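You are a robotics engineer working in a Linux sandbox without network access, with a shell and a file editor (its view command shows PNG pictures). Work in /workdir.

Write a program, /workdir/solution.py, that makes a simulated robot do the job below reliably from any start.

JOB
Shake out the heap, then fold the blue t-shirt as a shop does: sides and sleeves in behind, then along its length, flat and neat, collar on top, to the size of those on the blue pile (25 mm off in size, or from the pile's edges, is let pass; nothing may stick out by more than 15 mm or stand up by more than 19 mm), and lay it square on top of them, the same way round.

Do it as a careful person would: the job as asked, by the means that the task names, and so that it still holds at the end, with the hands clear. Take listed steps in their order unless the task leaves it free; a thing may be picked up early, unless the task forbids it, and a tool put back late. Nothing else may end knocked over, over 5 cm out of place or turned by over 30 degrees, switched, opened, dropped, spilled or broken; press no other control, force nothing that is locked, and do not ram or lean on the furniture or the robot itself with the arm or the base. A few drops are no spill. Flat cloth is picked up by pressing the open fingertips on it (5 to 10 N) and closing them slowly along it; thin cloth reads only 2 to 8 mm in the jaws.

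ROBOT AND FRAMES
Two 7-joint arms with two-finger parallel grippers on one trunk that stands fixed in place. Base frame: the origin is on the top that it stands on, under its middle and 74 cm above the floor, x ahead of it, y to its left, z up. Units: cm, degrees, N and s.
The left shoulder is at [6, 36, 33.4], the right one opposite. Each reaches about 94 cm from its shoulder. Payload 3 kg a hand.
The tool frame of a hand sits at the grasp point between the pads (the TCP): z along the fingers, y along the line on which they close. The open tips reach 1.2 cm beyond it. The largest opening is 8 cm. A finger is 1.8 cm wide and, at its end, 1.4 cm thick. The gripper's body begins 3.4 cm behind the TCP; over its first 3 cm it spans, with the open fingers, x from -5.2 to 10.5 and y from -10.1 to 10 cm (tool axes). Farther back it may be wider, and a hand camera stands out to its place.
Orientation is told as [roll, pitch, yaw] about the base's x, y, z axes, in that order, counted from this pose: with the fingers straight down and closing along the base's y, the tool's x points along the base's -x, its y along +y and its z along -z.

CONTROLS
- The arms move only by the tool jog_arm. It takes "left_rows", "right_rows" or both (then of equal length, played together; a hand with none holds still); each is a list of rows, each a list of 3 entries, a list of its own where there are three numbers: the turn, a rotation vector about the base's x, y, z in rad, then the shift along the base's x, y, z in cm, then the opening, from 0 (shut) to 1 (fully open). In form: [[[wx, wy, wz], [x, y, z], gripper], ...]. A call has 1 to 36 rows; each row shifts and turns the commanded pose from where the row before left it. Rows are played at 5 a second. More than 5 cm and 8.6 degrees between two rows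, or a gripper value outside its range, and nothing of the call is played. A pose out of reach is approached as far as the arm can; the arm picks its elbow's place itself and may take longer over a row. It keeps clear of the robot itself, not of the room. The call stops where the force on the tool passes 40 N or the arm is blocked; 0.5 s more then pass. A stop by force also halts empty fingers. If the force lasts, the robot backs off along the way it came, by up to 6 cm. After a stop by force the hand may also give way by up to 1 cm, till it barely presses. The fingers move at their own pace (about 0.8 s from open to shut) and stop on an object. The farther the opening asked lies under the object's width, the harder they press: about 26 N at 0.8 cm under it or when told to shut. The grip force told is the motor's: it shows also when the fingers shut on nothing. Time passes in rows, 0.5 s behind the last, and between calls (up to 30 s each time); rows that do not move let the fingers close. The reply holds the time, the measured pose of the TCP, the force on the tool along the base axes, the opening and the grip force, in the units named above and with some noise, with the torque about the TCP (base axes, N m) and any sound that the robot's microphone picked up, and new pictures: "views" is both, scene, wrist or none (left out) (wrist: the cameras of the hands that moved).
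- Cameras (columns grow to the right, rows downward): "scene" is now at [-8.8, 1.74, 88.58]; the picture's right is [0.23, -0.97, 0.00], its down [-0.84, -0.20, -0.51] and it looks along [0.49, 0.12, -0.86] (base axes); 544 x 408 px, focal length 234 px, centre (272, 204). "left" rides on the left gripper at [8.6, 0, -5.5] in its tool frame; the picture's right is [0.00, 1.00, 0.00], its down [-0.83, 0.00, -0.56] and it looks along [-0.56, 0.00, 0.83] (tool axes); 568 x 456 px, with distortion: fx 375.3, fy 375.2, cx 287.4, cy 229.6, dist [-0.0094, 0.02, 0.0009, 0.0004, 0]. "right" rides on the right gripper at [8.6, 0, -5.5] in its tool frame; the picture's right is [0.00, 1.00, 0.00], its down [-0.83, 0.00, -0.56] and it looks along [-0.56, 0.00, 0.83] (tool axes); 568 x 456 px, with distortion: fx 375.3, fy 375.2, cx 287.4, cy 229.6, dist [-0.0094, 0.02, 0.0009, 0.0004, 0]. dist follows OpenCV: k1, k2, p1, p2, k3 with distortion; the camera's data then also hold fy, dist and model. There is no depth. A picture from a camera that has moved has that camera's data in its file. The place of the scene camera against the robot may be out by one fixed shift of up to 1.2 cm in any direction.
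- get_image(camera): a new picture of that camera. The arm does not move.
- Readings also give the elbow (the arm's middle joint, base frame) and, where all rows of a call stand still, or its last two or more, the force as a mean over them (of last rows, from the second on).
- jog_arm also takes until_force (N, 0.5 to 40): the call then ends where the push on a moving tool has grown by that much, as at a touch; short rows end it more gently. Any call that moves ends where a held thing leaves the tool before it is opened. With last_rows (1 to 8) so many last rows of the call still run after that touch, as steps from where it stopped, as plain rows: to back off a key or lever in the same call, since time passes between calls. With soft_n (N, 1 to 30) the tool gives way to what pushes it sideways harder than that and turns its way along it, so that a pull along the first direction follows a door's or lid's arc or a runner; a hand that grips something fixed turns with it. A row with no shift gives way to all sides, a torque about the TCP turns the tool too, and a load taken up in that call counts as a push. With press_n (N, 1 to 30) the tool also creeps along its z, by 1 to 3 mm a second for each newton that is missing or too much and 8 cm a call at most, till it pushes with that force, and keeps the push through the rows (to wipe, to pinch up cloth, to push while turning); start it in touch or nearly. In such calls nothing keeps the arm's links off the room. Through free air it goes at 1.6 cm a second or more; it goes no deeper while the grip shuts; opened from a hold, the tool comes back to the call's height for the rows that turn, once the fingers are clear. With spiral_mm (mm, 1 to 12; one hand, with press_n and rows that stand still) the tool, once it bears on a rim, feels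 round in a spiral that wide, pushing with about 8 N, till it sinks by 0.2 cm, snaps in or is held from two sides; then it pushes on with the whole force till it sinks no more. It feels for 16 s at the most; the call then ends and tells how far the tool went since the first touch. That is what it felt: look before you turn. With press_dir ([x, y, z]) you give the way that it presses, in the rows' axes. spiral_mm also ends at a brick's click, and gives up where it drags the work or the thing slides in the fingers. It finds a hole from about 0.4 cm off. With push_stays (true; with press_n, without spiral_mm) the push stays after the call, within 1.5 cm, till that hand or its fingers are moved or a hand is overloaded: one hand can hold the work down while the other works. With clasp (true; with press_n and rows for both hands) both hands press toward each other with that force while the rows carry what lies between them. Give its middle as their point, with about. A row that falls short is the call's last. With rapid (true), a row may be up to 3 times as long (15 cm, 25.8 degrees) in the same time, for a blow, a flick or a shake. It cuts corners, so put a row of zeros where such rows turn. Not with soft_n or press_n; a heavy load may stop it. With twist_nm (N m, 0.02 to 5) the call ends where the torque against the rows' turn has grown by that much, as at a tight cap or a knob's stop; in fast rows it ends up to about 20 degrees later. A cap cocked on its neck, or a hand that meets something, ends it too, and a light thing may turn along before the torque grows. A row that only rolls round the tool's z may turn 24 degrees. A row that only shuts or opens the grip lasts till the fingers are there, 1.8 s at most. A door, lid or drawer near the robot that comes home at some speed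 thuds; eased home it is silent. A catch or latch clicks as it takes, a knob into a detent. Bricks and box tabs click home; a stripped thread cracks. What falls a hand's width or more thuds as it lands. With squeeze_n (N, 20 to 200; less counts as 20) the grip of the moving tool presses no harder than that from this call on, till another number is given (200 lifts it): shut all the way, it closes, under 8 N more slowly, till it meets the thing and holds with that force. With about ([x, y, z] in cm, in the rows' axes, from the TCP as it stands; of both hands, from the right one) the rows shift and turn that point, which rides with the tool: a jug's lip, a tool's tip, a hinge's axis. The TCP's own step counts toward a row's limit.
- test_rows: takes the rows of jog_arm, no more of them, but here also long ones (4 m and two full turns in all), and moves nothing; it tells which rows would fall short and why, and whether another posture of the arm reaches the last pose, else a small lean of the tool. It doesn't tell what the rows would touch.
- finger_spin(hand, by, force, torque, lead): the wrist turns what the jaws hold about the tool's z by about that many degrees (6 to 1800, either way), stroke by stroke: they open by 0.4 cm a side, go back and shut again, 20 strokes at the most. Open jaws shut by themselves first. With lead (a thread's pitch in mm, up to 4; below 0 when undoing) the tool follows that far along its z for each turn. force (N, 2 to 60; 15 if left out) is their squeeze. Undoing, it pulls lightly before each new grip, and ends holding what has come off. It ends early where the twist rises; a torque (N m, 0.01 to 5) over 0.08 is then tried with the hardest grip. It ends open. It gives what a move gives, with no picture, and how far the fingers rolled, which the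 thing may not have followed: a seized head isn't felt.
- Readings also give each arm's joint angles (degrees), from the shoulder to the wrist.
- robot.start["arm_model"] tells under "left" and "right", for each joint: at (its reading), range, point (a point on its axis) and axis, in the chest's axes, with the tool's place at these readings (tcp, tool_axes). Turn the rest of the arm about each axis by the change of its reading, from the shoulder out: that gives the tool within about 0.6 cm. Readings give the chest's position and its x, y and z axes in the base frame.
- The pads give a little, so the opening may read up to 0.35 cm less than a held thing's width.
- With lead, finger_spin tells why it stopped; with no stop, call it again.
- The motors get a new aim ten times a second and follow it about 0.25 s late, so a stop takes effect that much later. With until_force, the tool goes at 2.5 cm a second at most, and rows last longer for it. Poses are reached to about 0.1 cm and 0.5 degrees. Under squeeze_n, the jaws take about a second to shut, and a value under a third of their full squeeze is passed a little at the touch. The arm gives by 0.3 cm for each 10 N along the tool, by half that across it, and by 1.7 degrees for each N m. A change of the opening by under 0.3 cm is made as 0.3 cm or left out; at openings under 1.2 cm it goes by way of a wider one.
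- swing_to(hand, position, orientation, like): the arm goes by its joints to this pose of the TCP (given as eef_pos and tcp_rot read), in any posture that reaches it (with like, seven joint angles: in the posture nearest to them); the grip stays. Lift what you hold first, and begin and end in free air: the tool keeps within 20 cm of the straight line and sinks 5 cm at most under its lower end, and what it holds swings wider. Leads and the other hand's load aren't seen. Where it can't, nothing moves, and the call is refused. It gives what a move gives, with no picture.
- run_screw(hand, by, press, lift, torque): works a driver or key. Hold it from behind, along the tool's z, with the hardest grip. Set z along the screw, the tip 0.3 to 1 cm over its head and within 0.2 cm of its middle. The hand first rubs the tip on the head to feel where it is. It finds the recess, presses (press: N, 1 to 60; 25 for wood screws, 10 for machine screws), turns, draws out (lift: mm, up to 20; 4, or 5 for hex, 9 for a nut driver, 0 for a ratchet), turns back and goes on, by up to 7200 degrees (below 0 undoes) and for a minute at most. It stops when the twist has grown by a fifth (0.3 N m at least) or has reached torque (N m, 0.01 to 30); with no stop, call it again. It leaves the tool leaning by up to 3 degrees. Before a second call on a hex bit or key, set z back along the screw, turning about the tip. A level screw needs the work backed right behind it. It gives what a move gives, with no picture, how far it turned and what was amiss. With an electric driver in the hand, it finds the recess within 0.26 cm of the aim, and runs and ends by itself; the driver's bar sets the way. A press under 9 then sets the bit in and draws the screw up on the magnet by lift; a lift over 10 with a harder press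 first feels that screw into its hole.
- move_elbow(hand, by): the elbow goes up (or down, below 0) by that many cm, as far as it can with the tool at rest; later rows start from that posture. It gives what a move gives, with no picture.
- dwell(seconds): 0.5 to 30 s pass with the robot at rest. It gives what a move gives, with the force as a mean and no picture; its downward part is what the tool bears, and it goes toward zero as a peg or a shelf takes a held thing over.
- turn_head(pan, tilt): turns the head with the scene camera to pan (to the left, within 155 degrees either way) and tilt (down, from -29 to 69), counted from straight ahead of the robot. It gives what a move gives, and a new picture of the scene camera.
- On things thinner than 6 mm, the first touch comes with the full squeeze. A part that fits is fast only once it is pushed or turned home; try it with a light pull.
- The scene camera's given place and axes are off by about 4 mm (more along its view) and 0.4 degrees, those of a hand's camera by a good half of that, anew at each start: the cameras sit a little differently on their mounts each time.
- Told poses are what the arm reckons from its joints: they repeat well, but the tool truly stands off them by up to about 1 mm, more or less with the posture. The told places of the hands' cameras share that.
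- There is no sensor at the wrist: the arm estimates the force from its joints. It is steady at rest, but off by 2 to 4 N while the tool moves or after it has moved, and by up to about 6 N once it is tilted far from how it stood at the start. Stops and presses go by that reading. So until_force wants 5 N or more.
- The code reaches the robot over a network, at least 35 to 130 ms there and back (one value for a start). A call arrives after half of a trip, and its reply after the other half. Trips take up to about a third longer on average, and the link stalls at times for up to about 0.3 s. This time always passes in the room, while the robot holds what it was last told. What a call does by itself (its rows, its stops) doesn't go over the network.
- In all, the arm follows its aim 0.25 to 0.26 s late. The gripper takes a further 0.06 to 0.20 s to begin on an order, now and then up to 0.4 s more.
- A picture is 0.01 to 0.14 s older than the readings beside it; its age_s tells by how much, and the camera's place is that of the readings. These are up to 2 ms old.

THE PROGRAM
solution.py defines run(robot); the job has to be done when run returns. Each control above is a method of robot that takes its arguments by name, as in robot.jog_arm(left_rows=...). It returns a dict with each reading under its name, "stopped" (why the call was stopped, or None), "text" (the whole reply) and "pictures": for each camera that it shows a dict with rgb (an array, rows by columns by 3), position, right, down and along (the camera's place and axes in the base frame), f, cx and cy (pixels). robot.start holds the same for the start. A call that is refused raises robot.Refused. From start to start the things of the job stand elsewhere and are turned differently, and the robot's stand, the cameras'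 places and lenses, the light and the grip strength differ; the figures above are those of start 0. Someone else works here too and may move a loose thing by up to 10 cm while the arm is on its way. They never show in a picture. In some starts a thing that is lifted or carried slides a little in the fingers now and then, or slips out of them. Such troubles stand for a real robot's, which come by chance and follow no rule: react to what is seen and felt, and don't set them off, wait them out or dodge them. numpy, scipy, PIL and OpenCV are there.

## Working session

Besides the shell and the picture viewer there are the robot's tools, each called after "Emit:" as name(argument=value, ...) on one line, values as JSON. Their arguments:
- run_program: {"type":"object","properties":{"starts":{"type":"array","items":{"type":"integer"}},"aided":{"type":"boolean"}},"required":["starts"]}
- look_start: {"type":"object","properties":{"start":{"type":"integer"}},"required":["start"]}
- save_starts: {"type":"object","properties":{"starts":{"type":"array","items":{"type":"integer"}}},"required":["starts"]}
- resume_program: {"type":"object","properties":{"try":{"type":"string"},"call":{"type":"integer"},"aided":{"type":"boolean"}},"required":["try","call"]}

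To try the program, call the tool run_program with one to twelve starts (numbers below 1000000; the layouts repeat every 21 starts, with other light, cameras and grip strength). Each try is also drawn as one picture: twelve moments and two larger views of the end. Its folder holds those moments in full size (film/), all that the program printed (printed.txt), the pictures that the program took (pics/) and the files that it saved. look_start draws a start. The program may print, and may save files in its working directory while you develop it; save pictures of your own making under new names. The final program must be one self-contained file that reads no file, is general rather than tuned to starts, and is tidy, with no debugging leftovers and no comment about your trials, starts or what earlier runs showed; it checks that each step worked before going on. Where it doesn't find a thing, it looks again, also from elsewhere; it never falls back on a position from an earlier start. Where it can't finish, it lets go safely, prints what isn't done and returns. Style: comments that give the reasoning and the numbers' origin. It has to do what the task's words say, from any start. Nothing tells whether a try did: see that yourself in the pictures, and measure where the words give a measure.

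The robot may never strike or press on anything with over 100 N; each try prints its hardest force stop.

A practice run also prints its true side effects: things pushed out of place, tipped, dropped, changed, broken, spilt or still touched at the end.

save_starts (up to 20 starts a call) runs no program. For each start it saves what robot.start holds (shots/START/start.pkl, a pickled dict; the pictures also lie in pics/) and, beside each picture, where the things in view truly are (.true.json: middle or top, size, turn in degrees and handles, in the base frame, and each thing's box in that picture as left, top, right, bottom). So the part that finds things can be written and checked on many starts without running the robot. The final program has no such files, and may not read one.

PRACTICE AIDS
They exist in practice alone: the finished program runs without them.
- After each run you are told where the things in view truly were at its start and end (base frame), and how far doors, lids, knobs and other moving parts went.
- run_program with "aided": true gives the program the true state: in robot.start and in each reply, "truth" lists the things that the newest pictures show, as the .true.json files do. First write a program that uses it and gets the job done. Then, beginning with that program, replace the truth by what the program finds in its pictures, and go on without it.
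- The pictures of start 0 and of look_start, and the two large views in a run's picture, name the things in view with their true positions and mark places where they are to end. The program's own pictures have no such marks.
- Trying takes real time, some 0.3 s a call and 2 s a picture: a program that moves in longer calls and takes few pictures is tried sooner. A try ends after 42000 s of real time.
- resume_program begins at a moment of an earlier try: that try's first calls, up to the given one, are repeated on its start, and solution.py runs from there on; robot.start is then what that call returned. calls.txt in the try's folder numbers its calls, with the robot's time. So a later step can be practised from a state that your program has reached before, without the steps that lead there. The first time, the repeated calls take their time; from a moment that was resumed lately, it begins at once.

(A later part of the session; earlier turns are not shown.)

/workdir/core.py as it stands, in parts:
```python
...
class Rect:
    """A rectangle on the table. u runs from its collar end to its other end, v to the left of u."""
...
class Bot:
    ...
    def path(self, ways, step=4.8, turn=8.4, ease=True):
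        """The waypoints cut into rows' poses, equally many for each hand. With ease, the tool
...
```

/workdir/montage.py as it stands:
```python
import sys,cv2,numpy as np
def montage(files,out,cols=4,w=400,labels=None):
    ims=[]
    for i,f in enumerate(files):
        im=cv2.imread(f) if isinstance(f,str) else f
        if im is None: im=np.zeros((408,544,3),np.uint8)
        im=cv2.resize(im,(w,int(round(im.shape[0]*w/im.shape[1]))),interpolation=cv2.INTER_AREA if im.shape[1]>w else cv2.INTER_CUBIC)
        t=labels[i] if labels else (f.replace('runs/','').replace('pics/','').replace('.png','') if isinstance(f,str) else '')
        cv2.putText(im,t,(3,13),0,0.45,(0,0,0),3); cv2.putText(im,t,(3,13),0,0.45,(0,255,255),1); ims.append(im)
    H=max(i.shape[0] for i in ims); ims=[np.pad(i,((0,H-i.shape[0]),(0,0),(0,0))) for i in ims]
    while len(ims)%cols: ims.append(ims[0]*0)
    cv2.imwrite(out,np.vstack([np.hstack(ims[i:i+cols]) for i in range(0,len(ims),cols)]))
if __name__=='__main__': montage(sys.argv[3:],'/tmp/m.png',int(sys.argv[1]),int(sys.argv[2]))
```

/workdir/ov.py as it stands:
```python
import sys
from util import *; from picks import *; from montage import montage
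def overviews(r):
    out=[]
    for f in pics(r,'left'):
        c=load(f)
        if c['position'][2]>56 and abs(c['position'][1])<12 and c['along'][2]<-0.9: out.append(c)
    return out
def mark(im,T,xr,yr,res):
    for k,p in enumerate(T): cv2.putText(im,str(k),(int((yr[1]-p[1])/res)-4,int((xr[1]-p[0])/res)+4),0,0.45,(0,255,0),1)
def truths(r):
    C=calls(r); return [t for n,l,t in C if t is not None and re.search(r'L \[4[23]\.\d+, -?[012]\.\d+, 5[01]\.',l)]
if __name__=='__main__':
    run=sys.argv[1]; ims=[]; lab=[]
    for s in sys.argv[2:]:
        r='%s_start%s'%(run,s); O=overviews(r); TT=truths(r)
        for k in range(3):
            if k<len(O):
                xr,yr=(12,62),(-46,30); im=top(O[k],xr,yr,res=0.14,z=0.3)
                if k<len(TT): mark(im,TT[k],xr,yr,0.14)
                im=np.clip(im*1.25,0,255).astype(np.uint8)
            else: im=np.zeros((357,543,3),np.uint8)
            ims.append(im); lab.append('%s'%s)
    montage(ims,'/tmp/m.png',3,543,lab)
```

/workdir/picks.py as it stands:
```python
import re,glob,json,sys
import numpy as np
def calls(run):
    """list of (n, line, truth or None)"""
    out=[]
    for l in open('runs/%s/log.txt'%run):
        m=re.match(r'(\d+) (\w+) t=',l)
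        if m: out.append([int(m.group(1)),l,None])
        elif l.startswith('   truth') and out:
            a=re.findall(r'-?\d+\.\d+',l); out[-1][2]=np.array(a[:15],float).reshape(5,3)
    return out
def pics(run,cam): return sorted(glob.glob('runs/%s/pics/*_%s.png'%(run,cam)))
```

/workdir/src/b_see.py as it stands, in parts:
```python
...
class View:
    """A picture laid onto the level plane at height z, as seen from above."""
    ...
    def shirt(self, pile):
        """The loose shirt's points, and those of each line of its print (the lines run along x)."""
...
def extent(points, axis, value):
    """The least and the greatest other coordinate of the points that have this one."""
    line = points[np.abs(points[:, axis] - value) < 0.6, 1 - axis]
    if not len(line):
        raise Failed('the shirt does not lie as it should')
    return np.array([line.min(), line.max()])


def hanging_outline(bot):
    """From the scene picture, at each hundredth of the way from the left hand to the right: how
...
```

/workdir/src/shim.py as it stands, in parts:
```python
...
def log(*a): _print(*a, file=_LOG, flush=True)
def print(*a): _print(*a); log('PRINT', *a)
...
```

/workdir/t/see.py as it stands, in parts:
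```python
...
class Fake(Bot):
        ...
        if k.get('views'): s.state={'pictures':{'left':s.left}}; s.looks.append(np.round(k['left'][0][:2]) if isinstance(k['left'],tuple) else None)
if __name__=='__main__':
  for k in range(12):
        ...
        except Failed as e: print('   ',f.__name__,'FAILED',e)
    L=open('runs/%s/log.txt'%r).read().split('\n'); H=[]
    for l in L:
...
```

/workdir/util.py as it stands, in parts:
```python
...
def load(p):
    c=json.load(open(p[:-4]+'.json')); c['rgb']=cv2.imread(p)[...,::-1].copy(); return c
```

View /tmp/m.png

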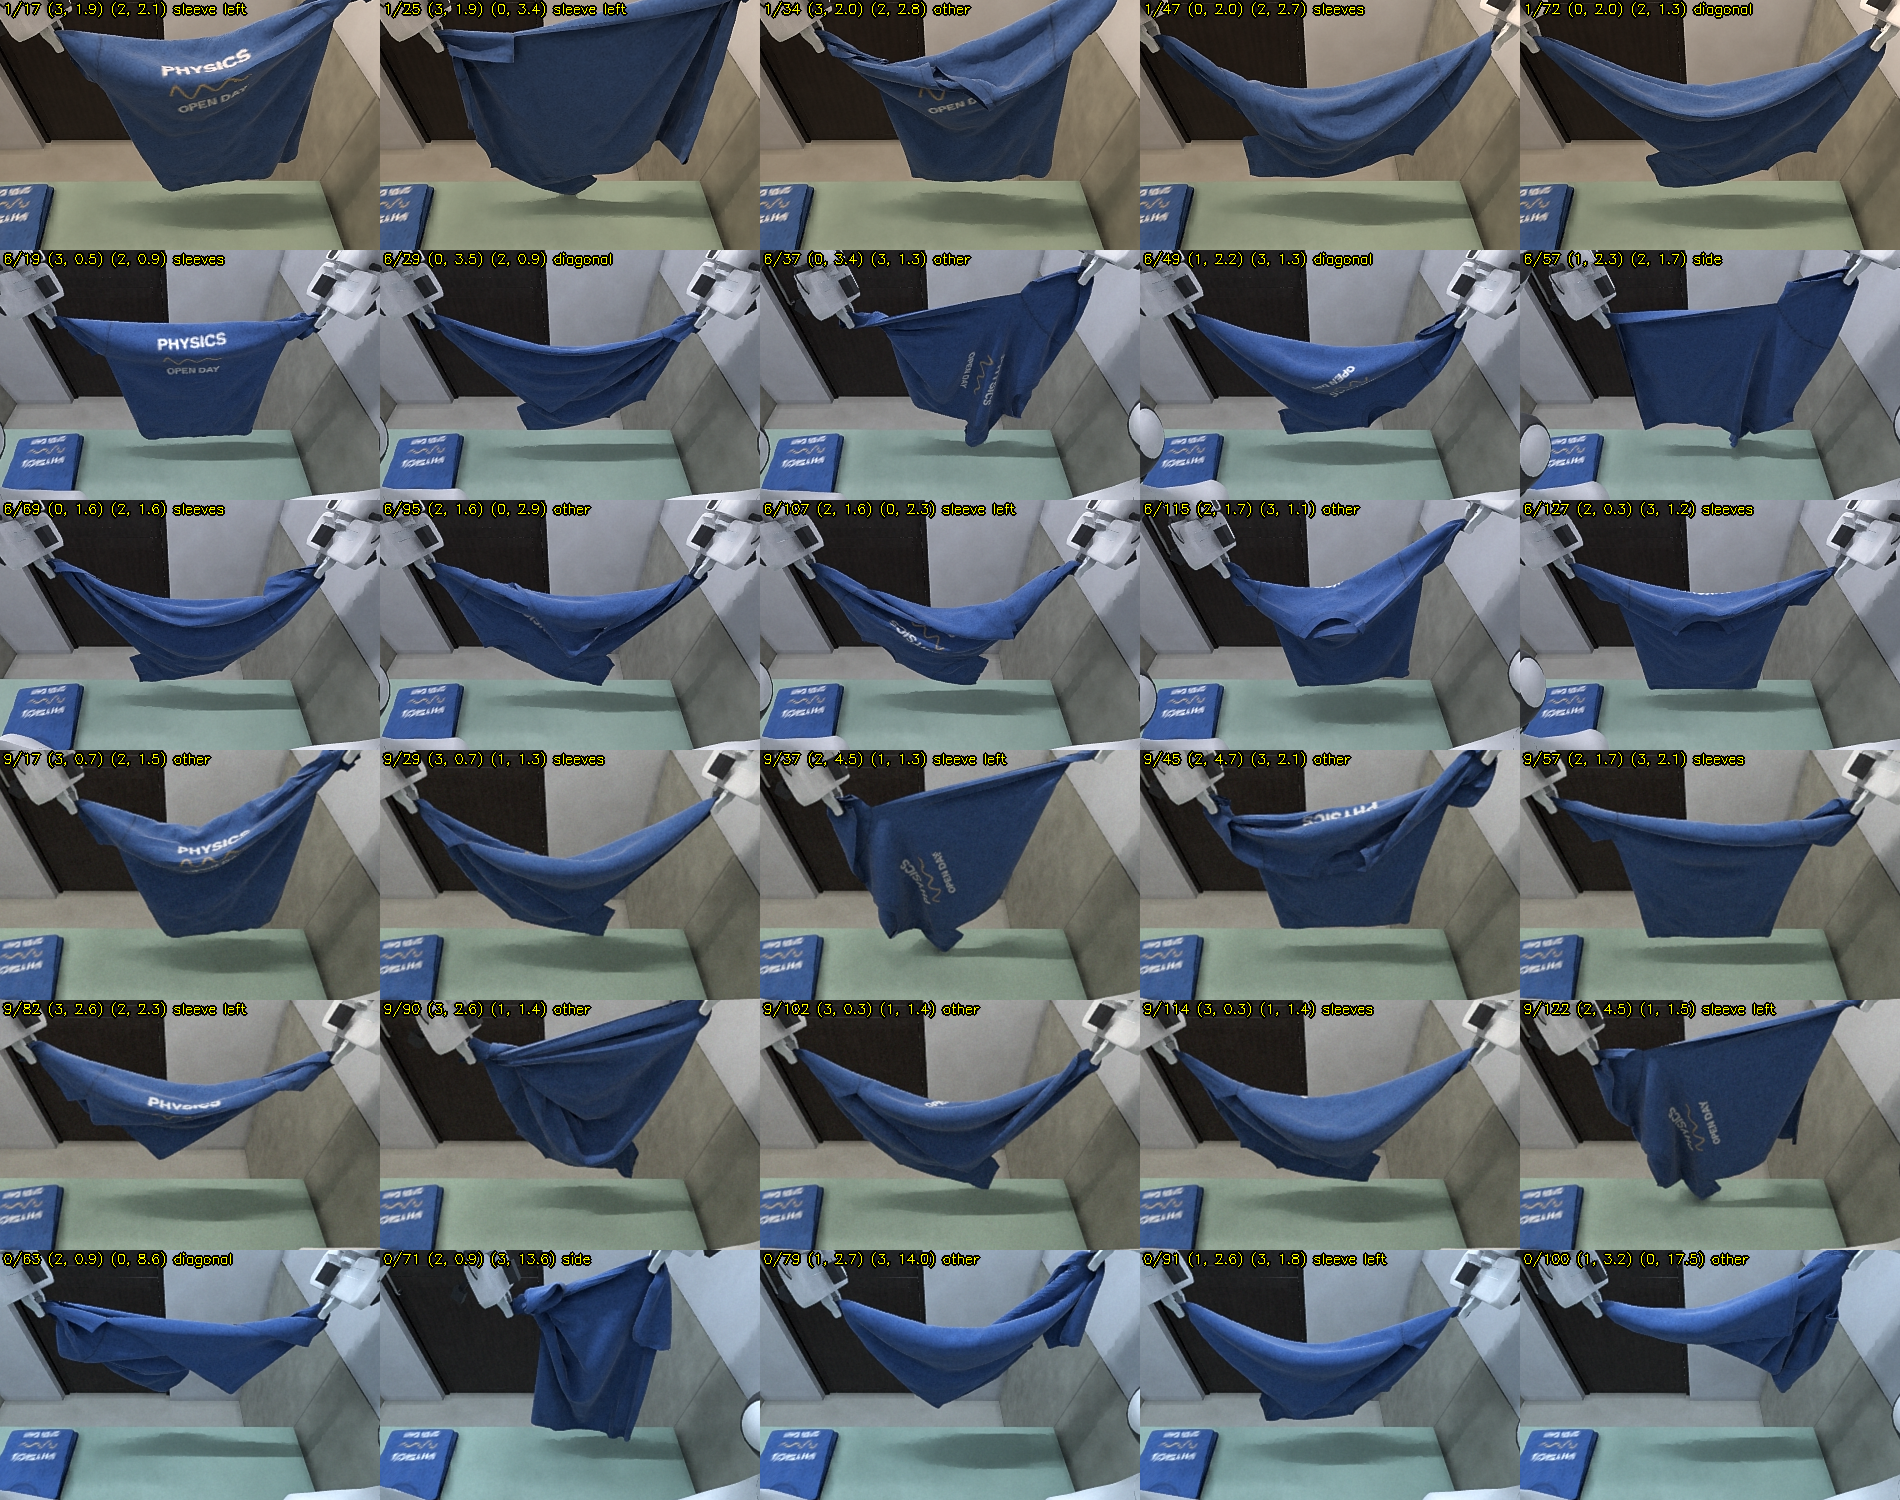

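```bash
cd /workdir; cat > t/strips.py <<'EOF'
from see import *
def measure(c):
    pts,lines=View(c,1.0).shirt(Rect((35,55),0,35.2,27.5))
    y0,y1=pts[:,1].min(),pts[:,1].max()
    E=np.array([extent(pts,1,y) for y in np.linspace(y0+7,y1-3,7)])
    ink=np.vstack(lines)
    return 'len %.1f'%(y1-y0),'w',np.ptp(E,axis=1),'near',E[:,0].mean().round(1),'far',E[:,1].mean().round(1),'ink x',ink[:,0].min(),ink[:,0].max()
if __name__=='__main__':
  for run,k,ss in (('014',1,range(12)),('017',2,(0,3,4,5,8,11,1))):
    for s in ss:
        r='%s_start%d'%(run,s); O=overviews(r); L=open('runs/%s/log.txt'%r).read()
        m=re.search(r'line pinch (.*)',L) or re.search(r"--> pinch None (\[\('left'.*'right'.*)",L)
        if len(O)>k+(r=='017_start1'):
            try: print(r,*measure(O[k+(r=='017_start1')]),m and re.sub(r"array|'",'',m[1]))
            except Exception as e: print(r,e)
EOF
cd t; PYTHONPATH=$PYTHONPATH python3 -c "import os,sys; sys.path.insert(0,'/workdir/t'); os.chdir('/workdir'); import runpy; runpy.run_path('t/strips.py',run_name='__main__')"; cd ..; python3 montage.py 3 620 runs/017_start{0,3,4,5,8,11}/pics/039_scene.png runs/017_start{0,3,4,5,8,11}/pics/040_scene.png
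```

```text
014_start0 len 66.8 w [21.5 21.  21.2 21.5 22.  23.5 20.8] near 28.9 far 50.6 ink x 30.5 47.0 0 0.32 0.43
014_start1 len 66.2 w [28.  29.5 29.8 30.  30.2 31.2 21.5] near 28.1 far 56.7 ink x 36.0 52.25 1 0.59 0.44
014_start3 len 67.8 w [25.2 24.8 24.5 24.2 24.2 24.2 24.2] near 28.1 far 52.6 ink x 33.25 50.5 3 0.52 0.85
014_start4 len 67.5 w [23.5 25.2 25.2 25.2 24.8 23.5 22. ] near 27.4 far 51.6 ink x 32.0 48.75 0 0.38 0.36
014_start5 len 66.2 w [28.2 27.8 27.8 28.2 28.8 29.2 32. ] near 26.7 far 55.6 ink x 32.25 49.75 1 0.4 0.4
014_start8 len 67.0 w [24.5 25.8 25.  25.5 23.8 24.5 21.5] near 28.0 far 52.3 ink x 32.25 49.25 0 0.25 0.36
014_start9 len 67.0 w [31.5 31.5 31.2 32.  31.8 30.5 29.5] near 24.7 far 55.9 ink x 37.0 53.5 1 0.42 0.42
014_start11 len 68.5 w [26.2 26.8 26.  25.2 24.2 23.2 22.8] near 28.2 far 53.2 ink x 35.0 52.25 3 0.41 0.41
017_start0 len 68.5 w [24.  24.  24.  24.5 24.5 24.5 25. ] near 27.8 far 52.2 ink x 30.0 47.25 [(left, ([43. , 21.4,  1.5]), 0.49, 6.3), (right, ([ 40.1, -33.8,   1.7]), 0.35, 3.8)]
017_start3 len 67.8 w [26.5 28.2 27.8 28.  26.8 23.5 22.2] near 26.6 far 52.8 ink x 29.75 46.75 [(left, ([45.2, 17.5,  1.7]), 0.26, 3.4), (right, ([ 38.8, -33.9,   1.7]), 0.33, 7.1)]
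017_start4 len 67.8 w [24.2 24.2 24.2 25.  25.  24.8 24. ] near 28.2 far 52.7 ink x 29.0 46.25 [(left, ([46.9, 19.1,  1.4]), 0.28, 7.1), (right, ([ 39.8, -32.6,   1.6]), 0.3, 5.8)]
017_start5 len 69.0 w [26.5 26.2 26.8 27.2 25.2 23.5 22.5] near 27.1 far 52.5 ink x 29.25 46.75 [(left, ([44.1, 22.7,  1.6]), 0.25, 0.1), (right, ([ 40.2, -33. ,   1.7]), 0.34, 1.2)]
017_start8 len 68.2 w [24.8 24.8 25.  25.5 26.  26.5 26.2] near 27.4 far 53.0 ink x 29.25 46.5 [(left, ([45.4, 20.6,  1.6]), 0.4, 3.8), (right, ([ 39.1, -33.8,   1.7]), 0.42, 3.9)]
017_start11 len 69.0 w [25.2 26.  27.  27.5 28.  28.  26.5] near 26.7 far 53.6 ink x 31.25 48.5 [(left, ([42.3, 20.1,  1.7]), 0.29, 3.0), (right, ([ 38.9, -32.7,   1.7]), 0.29, 5.9)]
017_start1 len 68.8 w [24.2 24.2 24.  24.5 24.5 24.8 24.8] near 28.2 far 52.6 ink x 29.5 45.5 [(left, ([44.7, 21.4,  1.5]), 0.78, 12.3), (right, ([ 39.4, -32.8,   1.6]), 0.25, 8.5)]
```

View /tmp/m.png

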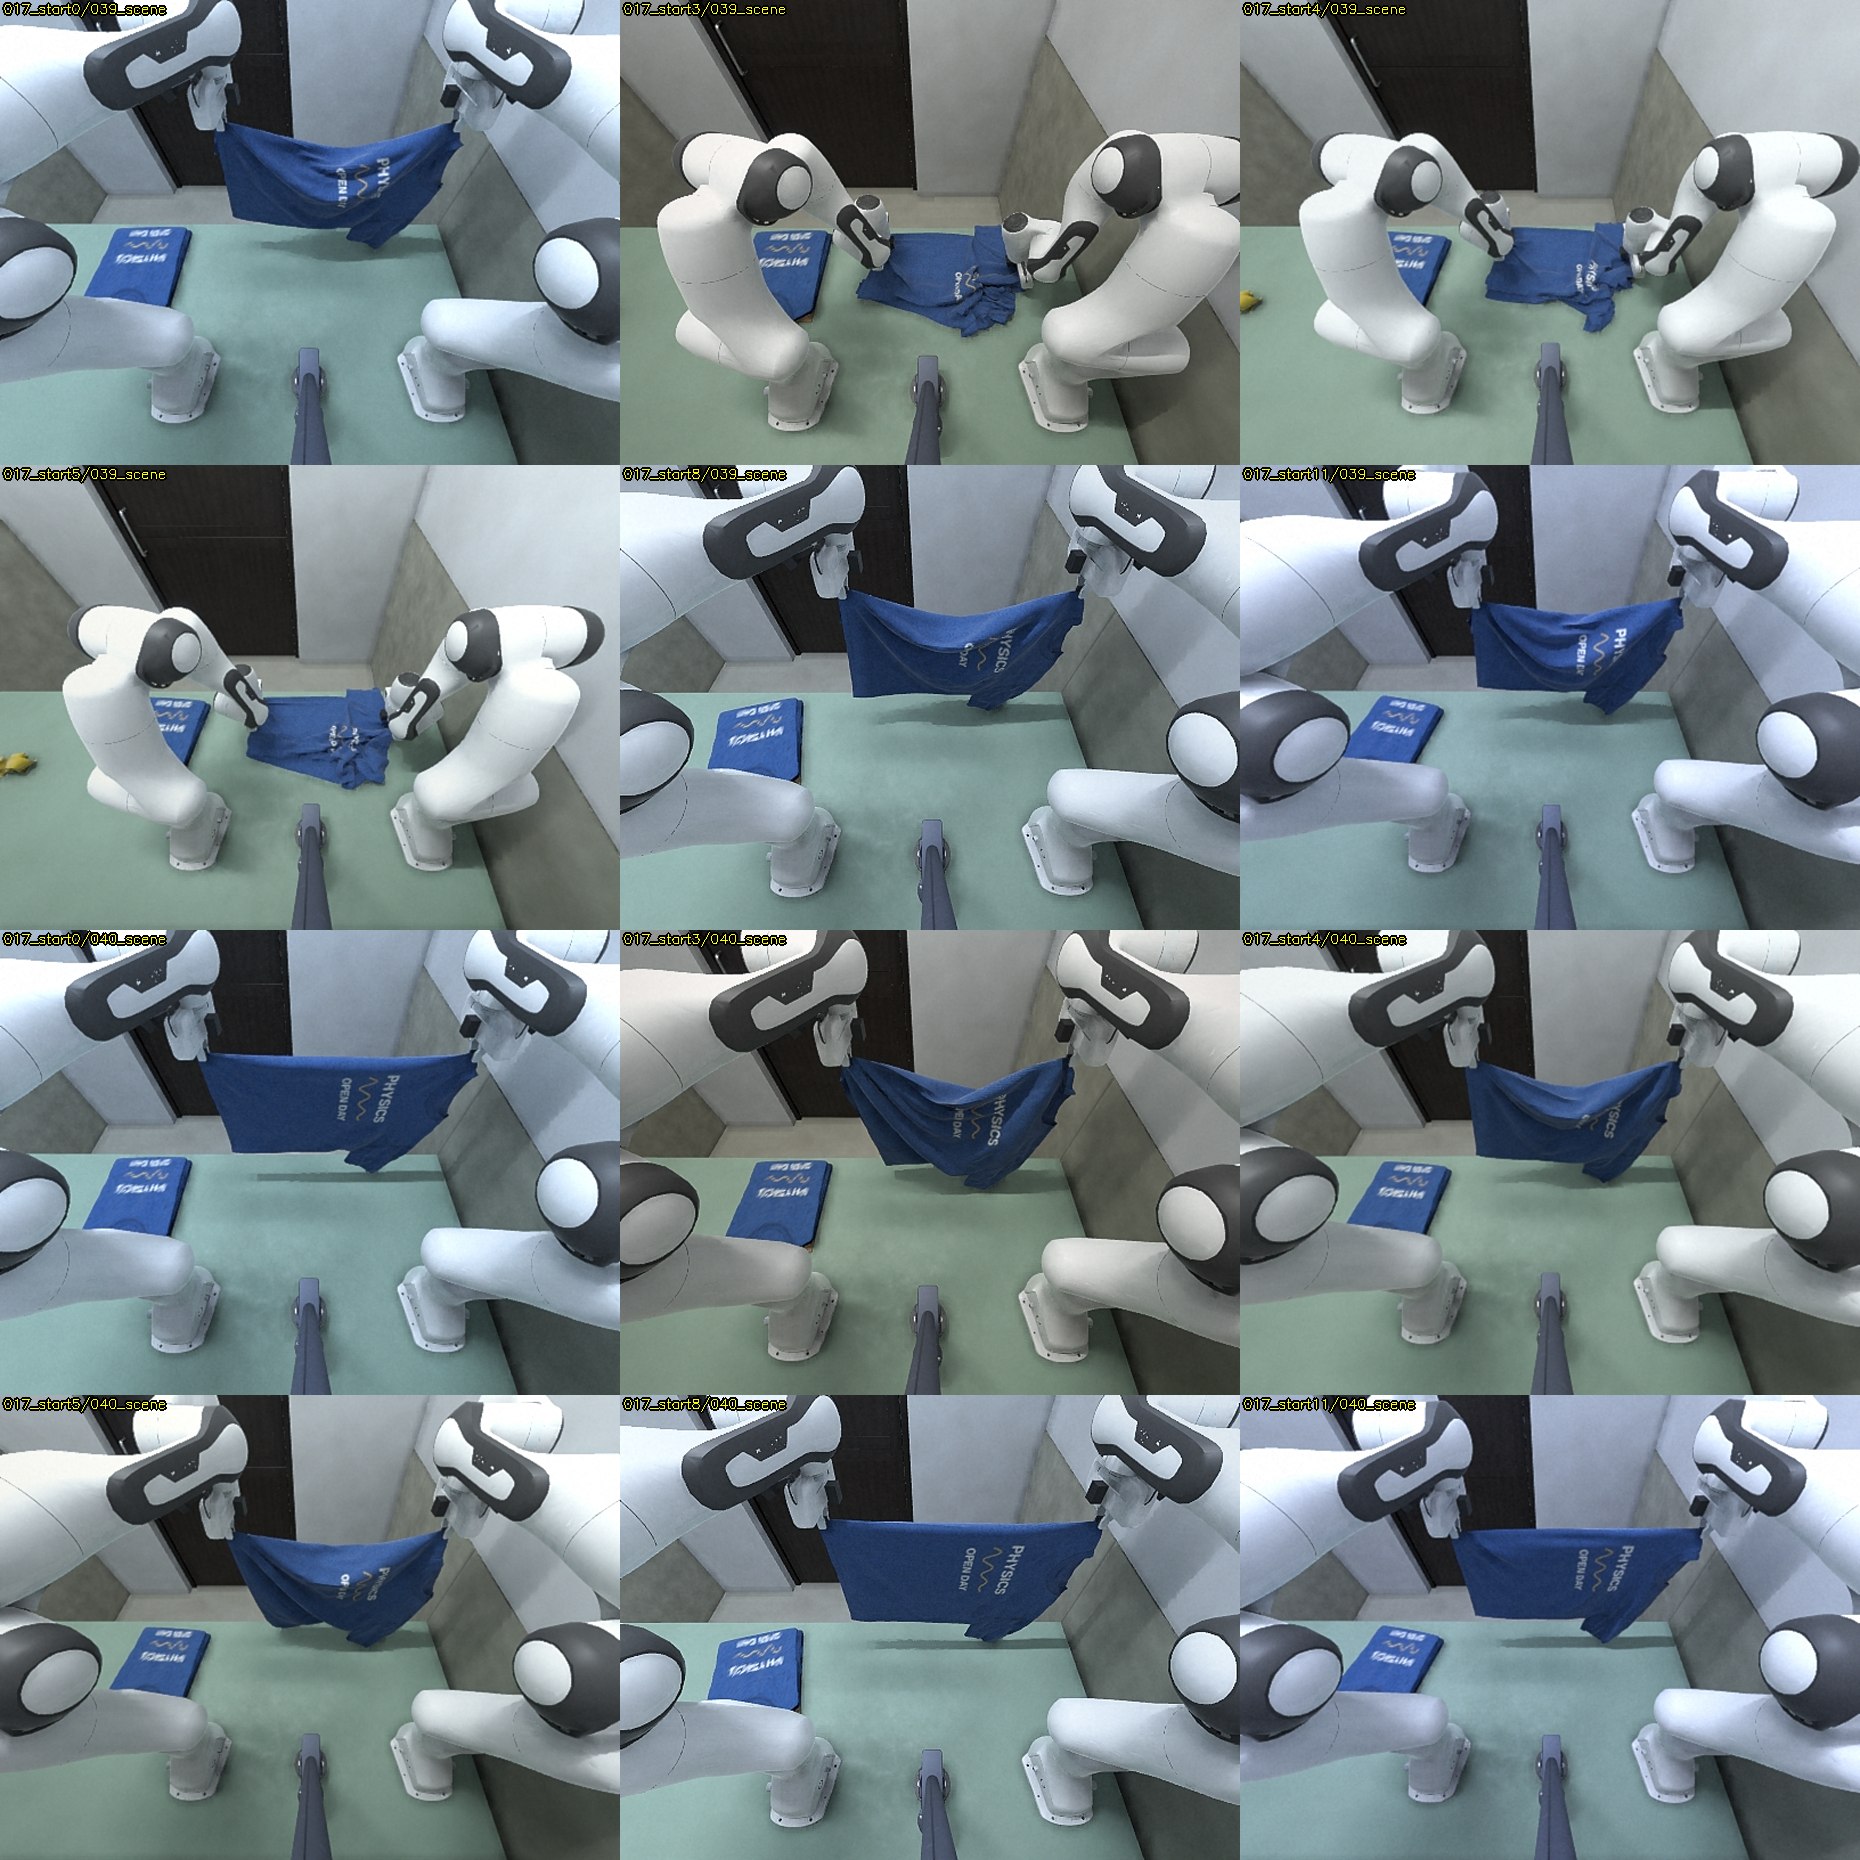

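```bash
cd /workdir; python3 - <<'EOF'
import cv2
from montage import montage
fs=[('0','040'),('3','041'),('4','041'),('5','041'),('8','040'),('11','040')]
ims=[cv2.imread('runs/017_start%s/pics/%s_scene.png'%f)[80:240,160:450] for f in fs]
fs2=[(s,'%03d'%(int(k)+1)) for s,k in fs]
ims+=[cv2.imread('runs/017_start%s/pics/%s_scene.png'%f)[150:310,160:450] for f in fs2]
import numpy as np
ims=[np.clip(i*1.4,0,255).astype(np.uint8) for i in ims]
montage(ims,'/tmp/m.png',3,620,[a+'/'+b for a,b in fs+fs2])
EOF
```

```text
(no output)
```

View /tmp/m.png

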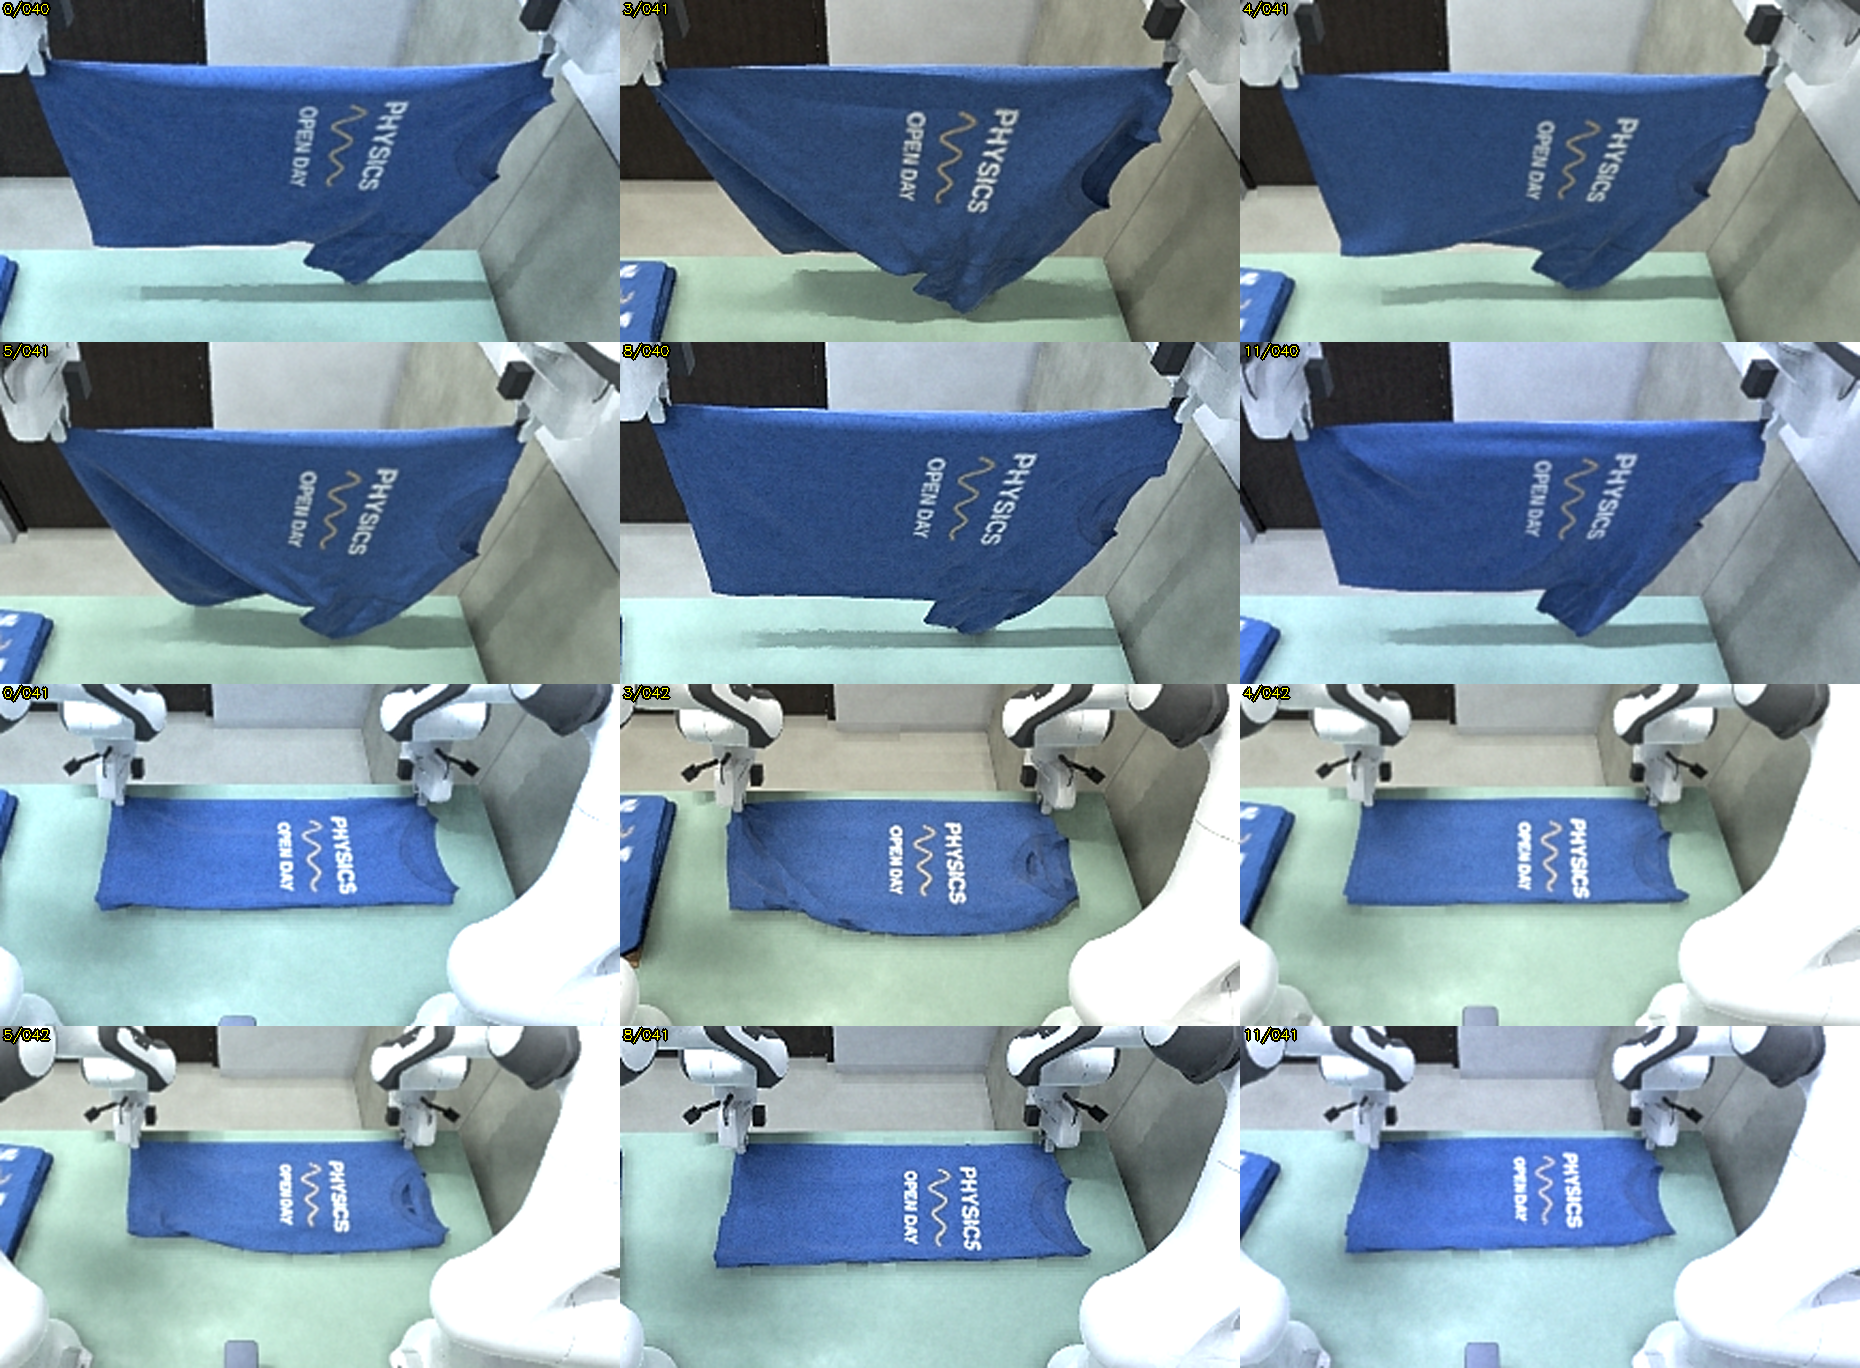

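```bash
cd /workdir; for f in lib0.py lib1.py lib2.py lib3.py lib4.py; do echo "## $f"; sed -n '/^def pinch/,/^def [a-oq-z]/p' $f | head -16; done; python3 -c "
import json,glob
for t in json.load(open(glob.glob('shots/0/pics/*scene.true.json')[0] if glob.glob('shots/0/pics/*scene.true.json') else glob.glob('start0/pics/*scene.true.json')[0])): print(t)
"; for s in 0 3 4 8 11; do ./lg 014_start$s 260 | grep -v truth | grep -B3 "line pinch" | cut -c1-250; done; df -h . | tail -1
```

```text
## lib0.py
def pinch(b,targets,z=1.35,open_=1.0,views='none',hover=8):
    """targets: {hand:(xy,R)}"""
    way={h:[([*xy,hover],R,open_),([*xy,z+1.2],R,open_),([*xy,z],R,open_)]+[(None,None,open_*(1-k/5)) for k in range(0,6)] for h,(xy,R) in targets.items()}
    r=b.move(**way,views=views)
    if r['stopped']: r=b.move(**{h:[(None,None,0)] for h in targets},least=3)
    return all(b.st[h+'_opening']>0.12 for h in targets)
def shake(b,hs,n=2,a=12,views='none'):
## lib1.py
def pinch(b,targets,z=1.35,open_=1.0,views='none',hover=8):
    """targets: {hand:(xy,R)}"""
    way={h:[([*xy,hover],R,open_),([*xy,z+1.2],R,open_),([*xy,z],R,open_)]+[([*xy,z-0.02*k],None,open_*max(0,1-k/5)) for k in range(1,7)] for h,(xy,R) in targets.items()}
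    r=b.move(**way,views=views)
    if r['stopped']: r=b.move(**{h:[(None,None,0)] for h in targets},least=3)
    return all(b.st[h+'_opening']>0.12 for h in targets)
def shake(b,hs,n=2,a=12,views='none'):
## lib2.py
def pinch(b,targets,z=1.35,open_=1.0,views='none',hover=8):
    """targets: {hand:(xy,R)}"""
    way={h:[([*xy,hover],R,open_),([*xy,z+1.2],R,open_),([*xy,z],R,open_)]+[([*xy,z-0.02*k],None,open_*max(0,1-k/5)) for k in range(1,7)] for h,(xy,R) in targets.items()}
    r=b.move(**way,views=views,ease=False)
    if r['stopped']: r=b.move(**{h:[(None,None,0)] for h in targets},least=3,ease=False)
    return all(b.st[h+'_opening']>0.12 for h in targets)
def shake(b,hs,n=2,a=12,views='none'):
## lib3.py
def pinch(b,targets,z=1.35,open_=1.0,views='none',hover=7,press=0):
    """targets: {hand:(xy,R)}"""
    b.move(**{h:([*xy,hover],R,open_) for h,(xy,R) in targets.items()},ease=False,**FAST)
    if DRY: return b.move(**{h:(None,None,0) for h in targets},ease=False)
    b.move(**{h:[([*xy,z+1.2],R,open_),([*xy,z+(0.2 if press else 0)],R,open_)] for h,(xy,R) in targets.items()},ease=False,lenient=True)
    still=lambda g:[[0,0,0],[0,0,0],g]
    if press: r=b.call('jog_arm',**{h+'_rows':[still(open_)]*2+[still(0)] for h in targets},press_n=press,views=views)
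    else: r=b.call('jog_arm',**{h+'_rows':[still(0)] for h in targets},views=views)
    if r['stopped']: b.call('jog_arm',**{h+'_rows':[[[0,0,0],[0,0,0.15],0],still(0)] for h in targets},views=views)
    for h in targets: b.grip[h]=0.0
    holds(b,targets)
def shake(b,hs,n=2,a=12,views='none'):
## lib4.py
def pinch(b,targets,open_=1.0,views='none',hover=7,scoop=None):
    """targets: {hand:(xyz,R)}"""
    targets={h:(np.array(p,float),b.arm[h].eased(np.array(p,float)+[0,0,3],R,R[:,1])) for h,(p,R) in targets.items()}
    targets={h:(p+[0,0,1.2*(-R[2,2]-1)+0.9*abs(R[2,0])],R) for h,(p,R) in targets.items()}
    b.move(**{h:([*p[:2],hover+p[2]],R,open_) for h,(p,R) in targets.items()},**FAST)
    if DRY: return b.move(**{h:(None,None,0) for h in targets},ease=False)
    b.move(**{h:[([*p[:2],p[2]+1.2],R,open_),(p,R,open_)] for h,(p,R) in targets.items()},ease=False,lenient=True,views=views)
    still=lambda g:[[0,0,0],[0,0,0],g]
    if scoop: r=b.call('jog_arm',**{h+'_rows':[[[0,0,0],[*(scoop[h]/8),0],open_*(1-k/8)] for k in range(1,9)]+[still(0)] for h in targets},views=views)
    else: r=b.call('jog_arm',**{h+'_rows':[still(0)] for h in targets},views=views)
    if r['stopped']: b.call('jog_arm',**{h+'_rows':[[[0,0,0],[0,0,0.15],0],still(0)] for h in targets},views=views)
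    for h in targets: b.grip[h]=0.0
    holds(b,targets)
def shake(b,hs,n=2,a=12,views='none'):
time_s
things
42 jog_arm t=90.6 real=1 L [39.8,15.13,8.13] [0,0,-90] 5.6 F [-0.1,1.0,1.9] R [35.86,-33.19,8.5] [7,33,94] 5.6 F [0.1,3.6,-1.1] 
43 jog_arm t=92.0 real=23 L [39.92,15.04,1.85] [1,0,-90] 5.6 F [-0.1,1.3,4.0] R [35.86,-33.11,1.82] [0,32,90] 5.6 F [-0.2,1.9,0.5] stopped in row 3 (right hand): the force on the tool passed its limit at 50 N (the readings are from after the stop); t
44 jog_arm t=97.6 real=132 L [39.97,15.0,1.89] [0,0,-90] 0.32 F [-0.9,0.4,5.5] R [35.89,-33.11,1.82] [0,32,90] 0.43 F [-0.5,2.4,3.2] 
line pinch 0 0.32 0.43
33 jog_arm t=78.3 real=1 L [41.96,21.6,8.25] [0,0,-90] 4.7 F [0.3,-0.9,-1.2] R [35.86,-33.43,8.6] [8,32,94] 4.66 F [-0.1,1.9,2.5] 
34 jog_arm t=79.8 real=18 L [42.15,21.73,1.51] [0,0,-90] 4.7 F [-1.4,-0.8,1.7] R [35.84,-33.27,1.73] [-1,32,90] 4.66 F [-0.7,0.7,6.5] stopped in row 3 (left hand): the force on the tool passed its limit at 48 N (the readings are from after the stop);
35 jog_arm t=85.5 real=123 L [42.18,21.64,1.53] [0,0,-90] 0.52 F [-1.1,1.3,2.5] R [35.96,-33.27,1.78] [-1,32,90] 0.85 F [2.0,0.9,8.0] 
line pinch 3 0.52 0.85
36 jog_arm t=96.7 real=1 L [42.26,18.85,8.16] [0,0,-90] 5.6 F [0.4,0.6,-0.4] R [41.86,-33.1,8.24] [0,0,90] 5.56 F [-0.7,-1.3,0.4] 
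37 jog_arm t=98.4 real=17 L [42.33,18.99,1.36] [0,0,-90] 5.6 F [0.8,-0.1,1.7] R [42.12,-33.19,1.54] [0,0,90] 5.56 F [-0.3,-0.8,6.6] stopped in row 3 (right hand): the force on the tool passed its limit at 53 N (the readings are from after the stop); 
38 jog_arm t=104.0 real=103 L [42.34,18.99,1.37] [0,0,-90] 0.38 F [0.9,-0.2,2.9] R [42.07,-33.18,1.54] [0,0,90] 0.36 F [-1.2,-0.9,6.9] 
line pinch 0 0.38 0.36
35 jog_arm t=84.9 real=1 L [43.82,21.17,8.14] [0,0,-90] 5.61 F [0.6,0.8,4.0] R [35.83,-35.16,8.62] [8,36,94] 5.61 F [1.1,0.5,0.1] 
36 jog_arm t=86.4 real=20 L [43.73,21.07,1.43] [0,0,-90] 5.61 F [0.5,1.7,5.0] R [35.84,-35.21,1.72] [0,36,90] 5.59 F [1.4,1.7,2.8] stopped in row 3 (right hand): the force on the tool passed its limit at 58 N (the readings are from after the stop); t
37 jog_arm t=88.9 real=61 L [43.72,21.12,1.44] [0,0,-90] 0.25 F [0.1,0.4,5.0] R [35.83,-35.2,1.73] [0,36,90] 0.36 F [0.7,0.6,4.6] 
line pinch 0 0.25 0.36
37 jog_arm t=93.9 real=1 L [43.18,21.35,8.21] [0,0,-90] 4.67 F [-0.7,-1.1,-0.3] R [35.78,-31.73,8.51] [7,31,93] 4.58 F [-0.9,0.2,0.6] 
38 jog_arm t=95.5 real=24 L [43.41,21.44,1.57] [0,0,-90] 4.67 F [0.0,0.9,4.3] R [35.99,-31.4,1.78] [0,30,90] 4.61 F [-0.2,1.3,10.5] stopped in row 3 (right hand): the force on the tool passed its limit at 54 N (the readings are from after the stop); 
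39 jog_arm t=101.1 real=139 L [43.48,21.44,1.62] [0,0,-90] 0.41 F [0.9,-0.5,3.7] R [36.04,-31.39,1.81] [0,30,90] 0.41 F [0.7,1.4,5.3] 
line pinch 3 0.41 0.41
/dev/vda        252G  3.1G   79G   4% /
```

```bash
cd /workdir; python3 -c "
import json,glob
f=sorted(glob.glob('shots/*/pics/*scene.true.json'))[0]
for t in json.load(open(f))['things']: print(t)
"; cat > t/hl.py <<'EOF'
from see import *
import os; os.chdir('/workdir')
for s,k in [('0','040'),('3','041'),('4','041'),('5','041'),('8','040'),('11','040')]:
    b=Fake({'pictures':{'scene':load('runs/017_start%s/pics/%s_scene.png'%(s,k))},'left_eef_pos':[48.2,24.95,51.95],'right_eef_pos':[48.2,-38.95,51.95]})
    top,d,ink=hanging_outline(b); print(s,d[[0,2,4,6,8,10,15,20,30,40,50,60,70,80,90,95,100]].astype(int),ink.round(3))
EOF
cd t; python3 hl.py; cd ..; cat t/dry.py | head -80
```

```text
{'name': 'blue t-shirt', 'centre': [43.8, 10.8, 4.4], 'corners': [[50.8, 19.9, 0.3], [29.2, 17.4, 0.7], [36.6, -0.1, 1.0], [51.3, 4.5, 6.1]], 'top_z': 14.4, 'own_corners': [[42.9, 20.2, 0.4], [45.6, 9.8, 0.2], [31.2, 18.9, 1.2], [49.7, 17.7, 0.1]], 'lies_open': 0.12, 'neck': [40.6, -0.1, 0.5], 'box': [253, 171, 305, 227]}
0 [36 36 36 36 36 36 36 36 35 35 35 42 45 46 37 29 20] 0.045
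3 [12 15 19 22 25 28 36 38 38 39 46 53 54 54 44 36 26] 0.05
4 [38 38 38 38 38 38 38 37 35 33 35 45 51 50 37 28 10] 0.048
5 [10 14 18 20 24 28 35 40 41 38 38 41 53 54 48 42 36] 0.05
8 [38 38 38 38 38 38 38 38 38 38 39 47 50 50 43 37 28] 0.041
11 [35 35 35 35 35 35 36 36 36 36 36 44 50 51 36 24 10] 0.049
import sys,time,pickle,copy; sys.path.insert(0,'/workdir')
import numpy as np, core, cv2
from core import *
from mock import Mock
np.set_printoptions(precision=1,suppress=True,linewidth=200)
Rect.__repr__=lambda s:'Rect(%.1f %.1f a=%.1f %.1fx%.1f)'%(*s.centre,s.angle,s.length,s.width)
W={'shirt':None,'ink':None,'pile':None,'hangs':[]}
def disc(c,r): return np.linalg.norm(MAP-c,axis=2)<r
def box(r): return r.outside(MAP)<0
def spike(a,b,w=8):
    a,b=np.array(a,float),np.array(b,float); r=Rect(a,heading(b-a)); q=r.local(MAP); L=np.linalg.norm(b-a)
    return (q[...,0]>0)&(np.abs(q[...,1])<w*(1-q[...,0]/L))
def fake(picture,points):
    p=W['pile']; cloth=box(p); ink=box(Rect(p.at(8,0),p.angle,13,15))
    if W['shirt'] is not None: cloth=cloth|W['shirt']
    if W['ink'] is not None: ink=ink|W['ink']
    return cloth,ink
core.cloth_and_ink=fake
def before(name,f):
    g=getattr(core,name)
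    def w(bot,*a,**k):
        if not QUIET: print('==',name,a if name in('push','take_lowest','change_corner') else '')
        m.stage=name; f(bot,*a,**k); return g(bot,*a,**k)
    setattr(core,name,w)
def after(name,f):
    g=getattr(core,name)
    def w(bot,*a,**k):
        r=g(bot,*a,**k); f(bot,*a,**k); return r
    setattr(core,name,w)
def S(shirt,ink=None): W['shirt'],W['ink']=shirt,ink
before('pick_up',lambda b:S(disc((43,10),9)|spike((43,10),TIP)))
before('take_lowest',lambda b,h:S(spike((46,-25),(47,3)) if h=='right' else spike((46,10),(48,-20))))
before('change_corner',lambda b,h,t,d,y:S(disc((40,0),12)|spike((40,0),(17,10) if h=='right' and t[1]>0 else (24,-9) if h=='right' else (31,13) if t[1]>0 else (28,-14))))
before('hold_up',lambda b:W.update(now=W['hangs'].pop(0)))
before('lay_face_up',lambda b:0)
before('fold_sides',lambda b:S(box(Rect((38,-6),90,58,30)),box(Rect((30,-10),90,2.5,14))))
before('see_strip',lambda b:S(box(Rect((40,-8),90,68,27)),box(Rect((40,-16),90,13,15))))
before('fold_length',lambda b,t:0)
before('see_packet',lambda b,t:S(box(Rect((40,-25.3),90,33.5,27))))
before('draw_onto_pile',lambda b,p:0)
before('check_stack',lambda b,p:S(None))
before('clear_pile',lambda b:0)
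before('push',lambda b,g,f:0)
def pushed(b,g,f):
    p=b.pile; W['pile']=p.moved(p.centre+RNG.normal(0,NOISE,2),p.angle+RNG.normal(0,3*NOISE)); print('   push',f,'->',W['pile'])
after('push',pushed)
H={'diagonal':(18,[5,15,23,49,49,49,49,47,45,36],0),'sleeves':(15,[6,40,55,54,53,52,51,50,49,50],.04),'sleeves-':(15,[6,40,55,54,53,52,51,50,49,50],0),'side':(3,[40,41,43,46,47,49,52,67,64,54],.04),'side-':(3,[40,41,43,46,47,49,52,67,64,54],0),'other':(3,[60]*10,0),'left':(3,[54,64,67,52,49,47,46,43,41,40],0)}
def outline(bot):
    s,d,i=H[W['now']]; return np.full(101,s),np.interp(np.arange(101),np.arange(5,100,10),d),i
core.hanging_outline=outline
class M(Mock):
    def jog_arm(s,**k):
        import io,contextlib
        f=io.StringIO()
        with contextlib.redirect_stdout(f): r=Mock.jog_arm(s,**k)
        for l in f.getvalue().splitlines(): print(s.stage if QUIET else '',l)
        return r
def go(home,hangs,shot=0,tip=(29,17),quiet=True,noise=0,seed=0):
    global m,QUIET,TIP,NOISE,RNG
    QUIET,TIP,NOISE,RNG=quiet,tip,noise,np.random.default_rng(seed)
    W.update(pile=Rect(*home,35.2,27.5),hangs=list(hangs),shirt=None,ink=None)
    m=M(pickle.load(open('/workdir/shots/%d/start.pkl'%shot,'rb')),quiet); m.stage='start'
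    t=time.process_time(); core.run(m); print('  home',home,'end',W['pile'],'t=%.0f cpu=%.0f'%(m.t,time.process_time()-t))
if __name__=='__main__':
    go(((35.1,51.9),1.7),['diagonal','side'],quiet=False)
```

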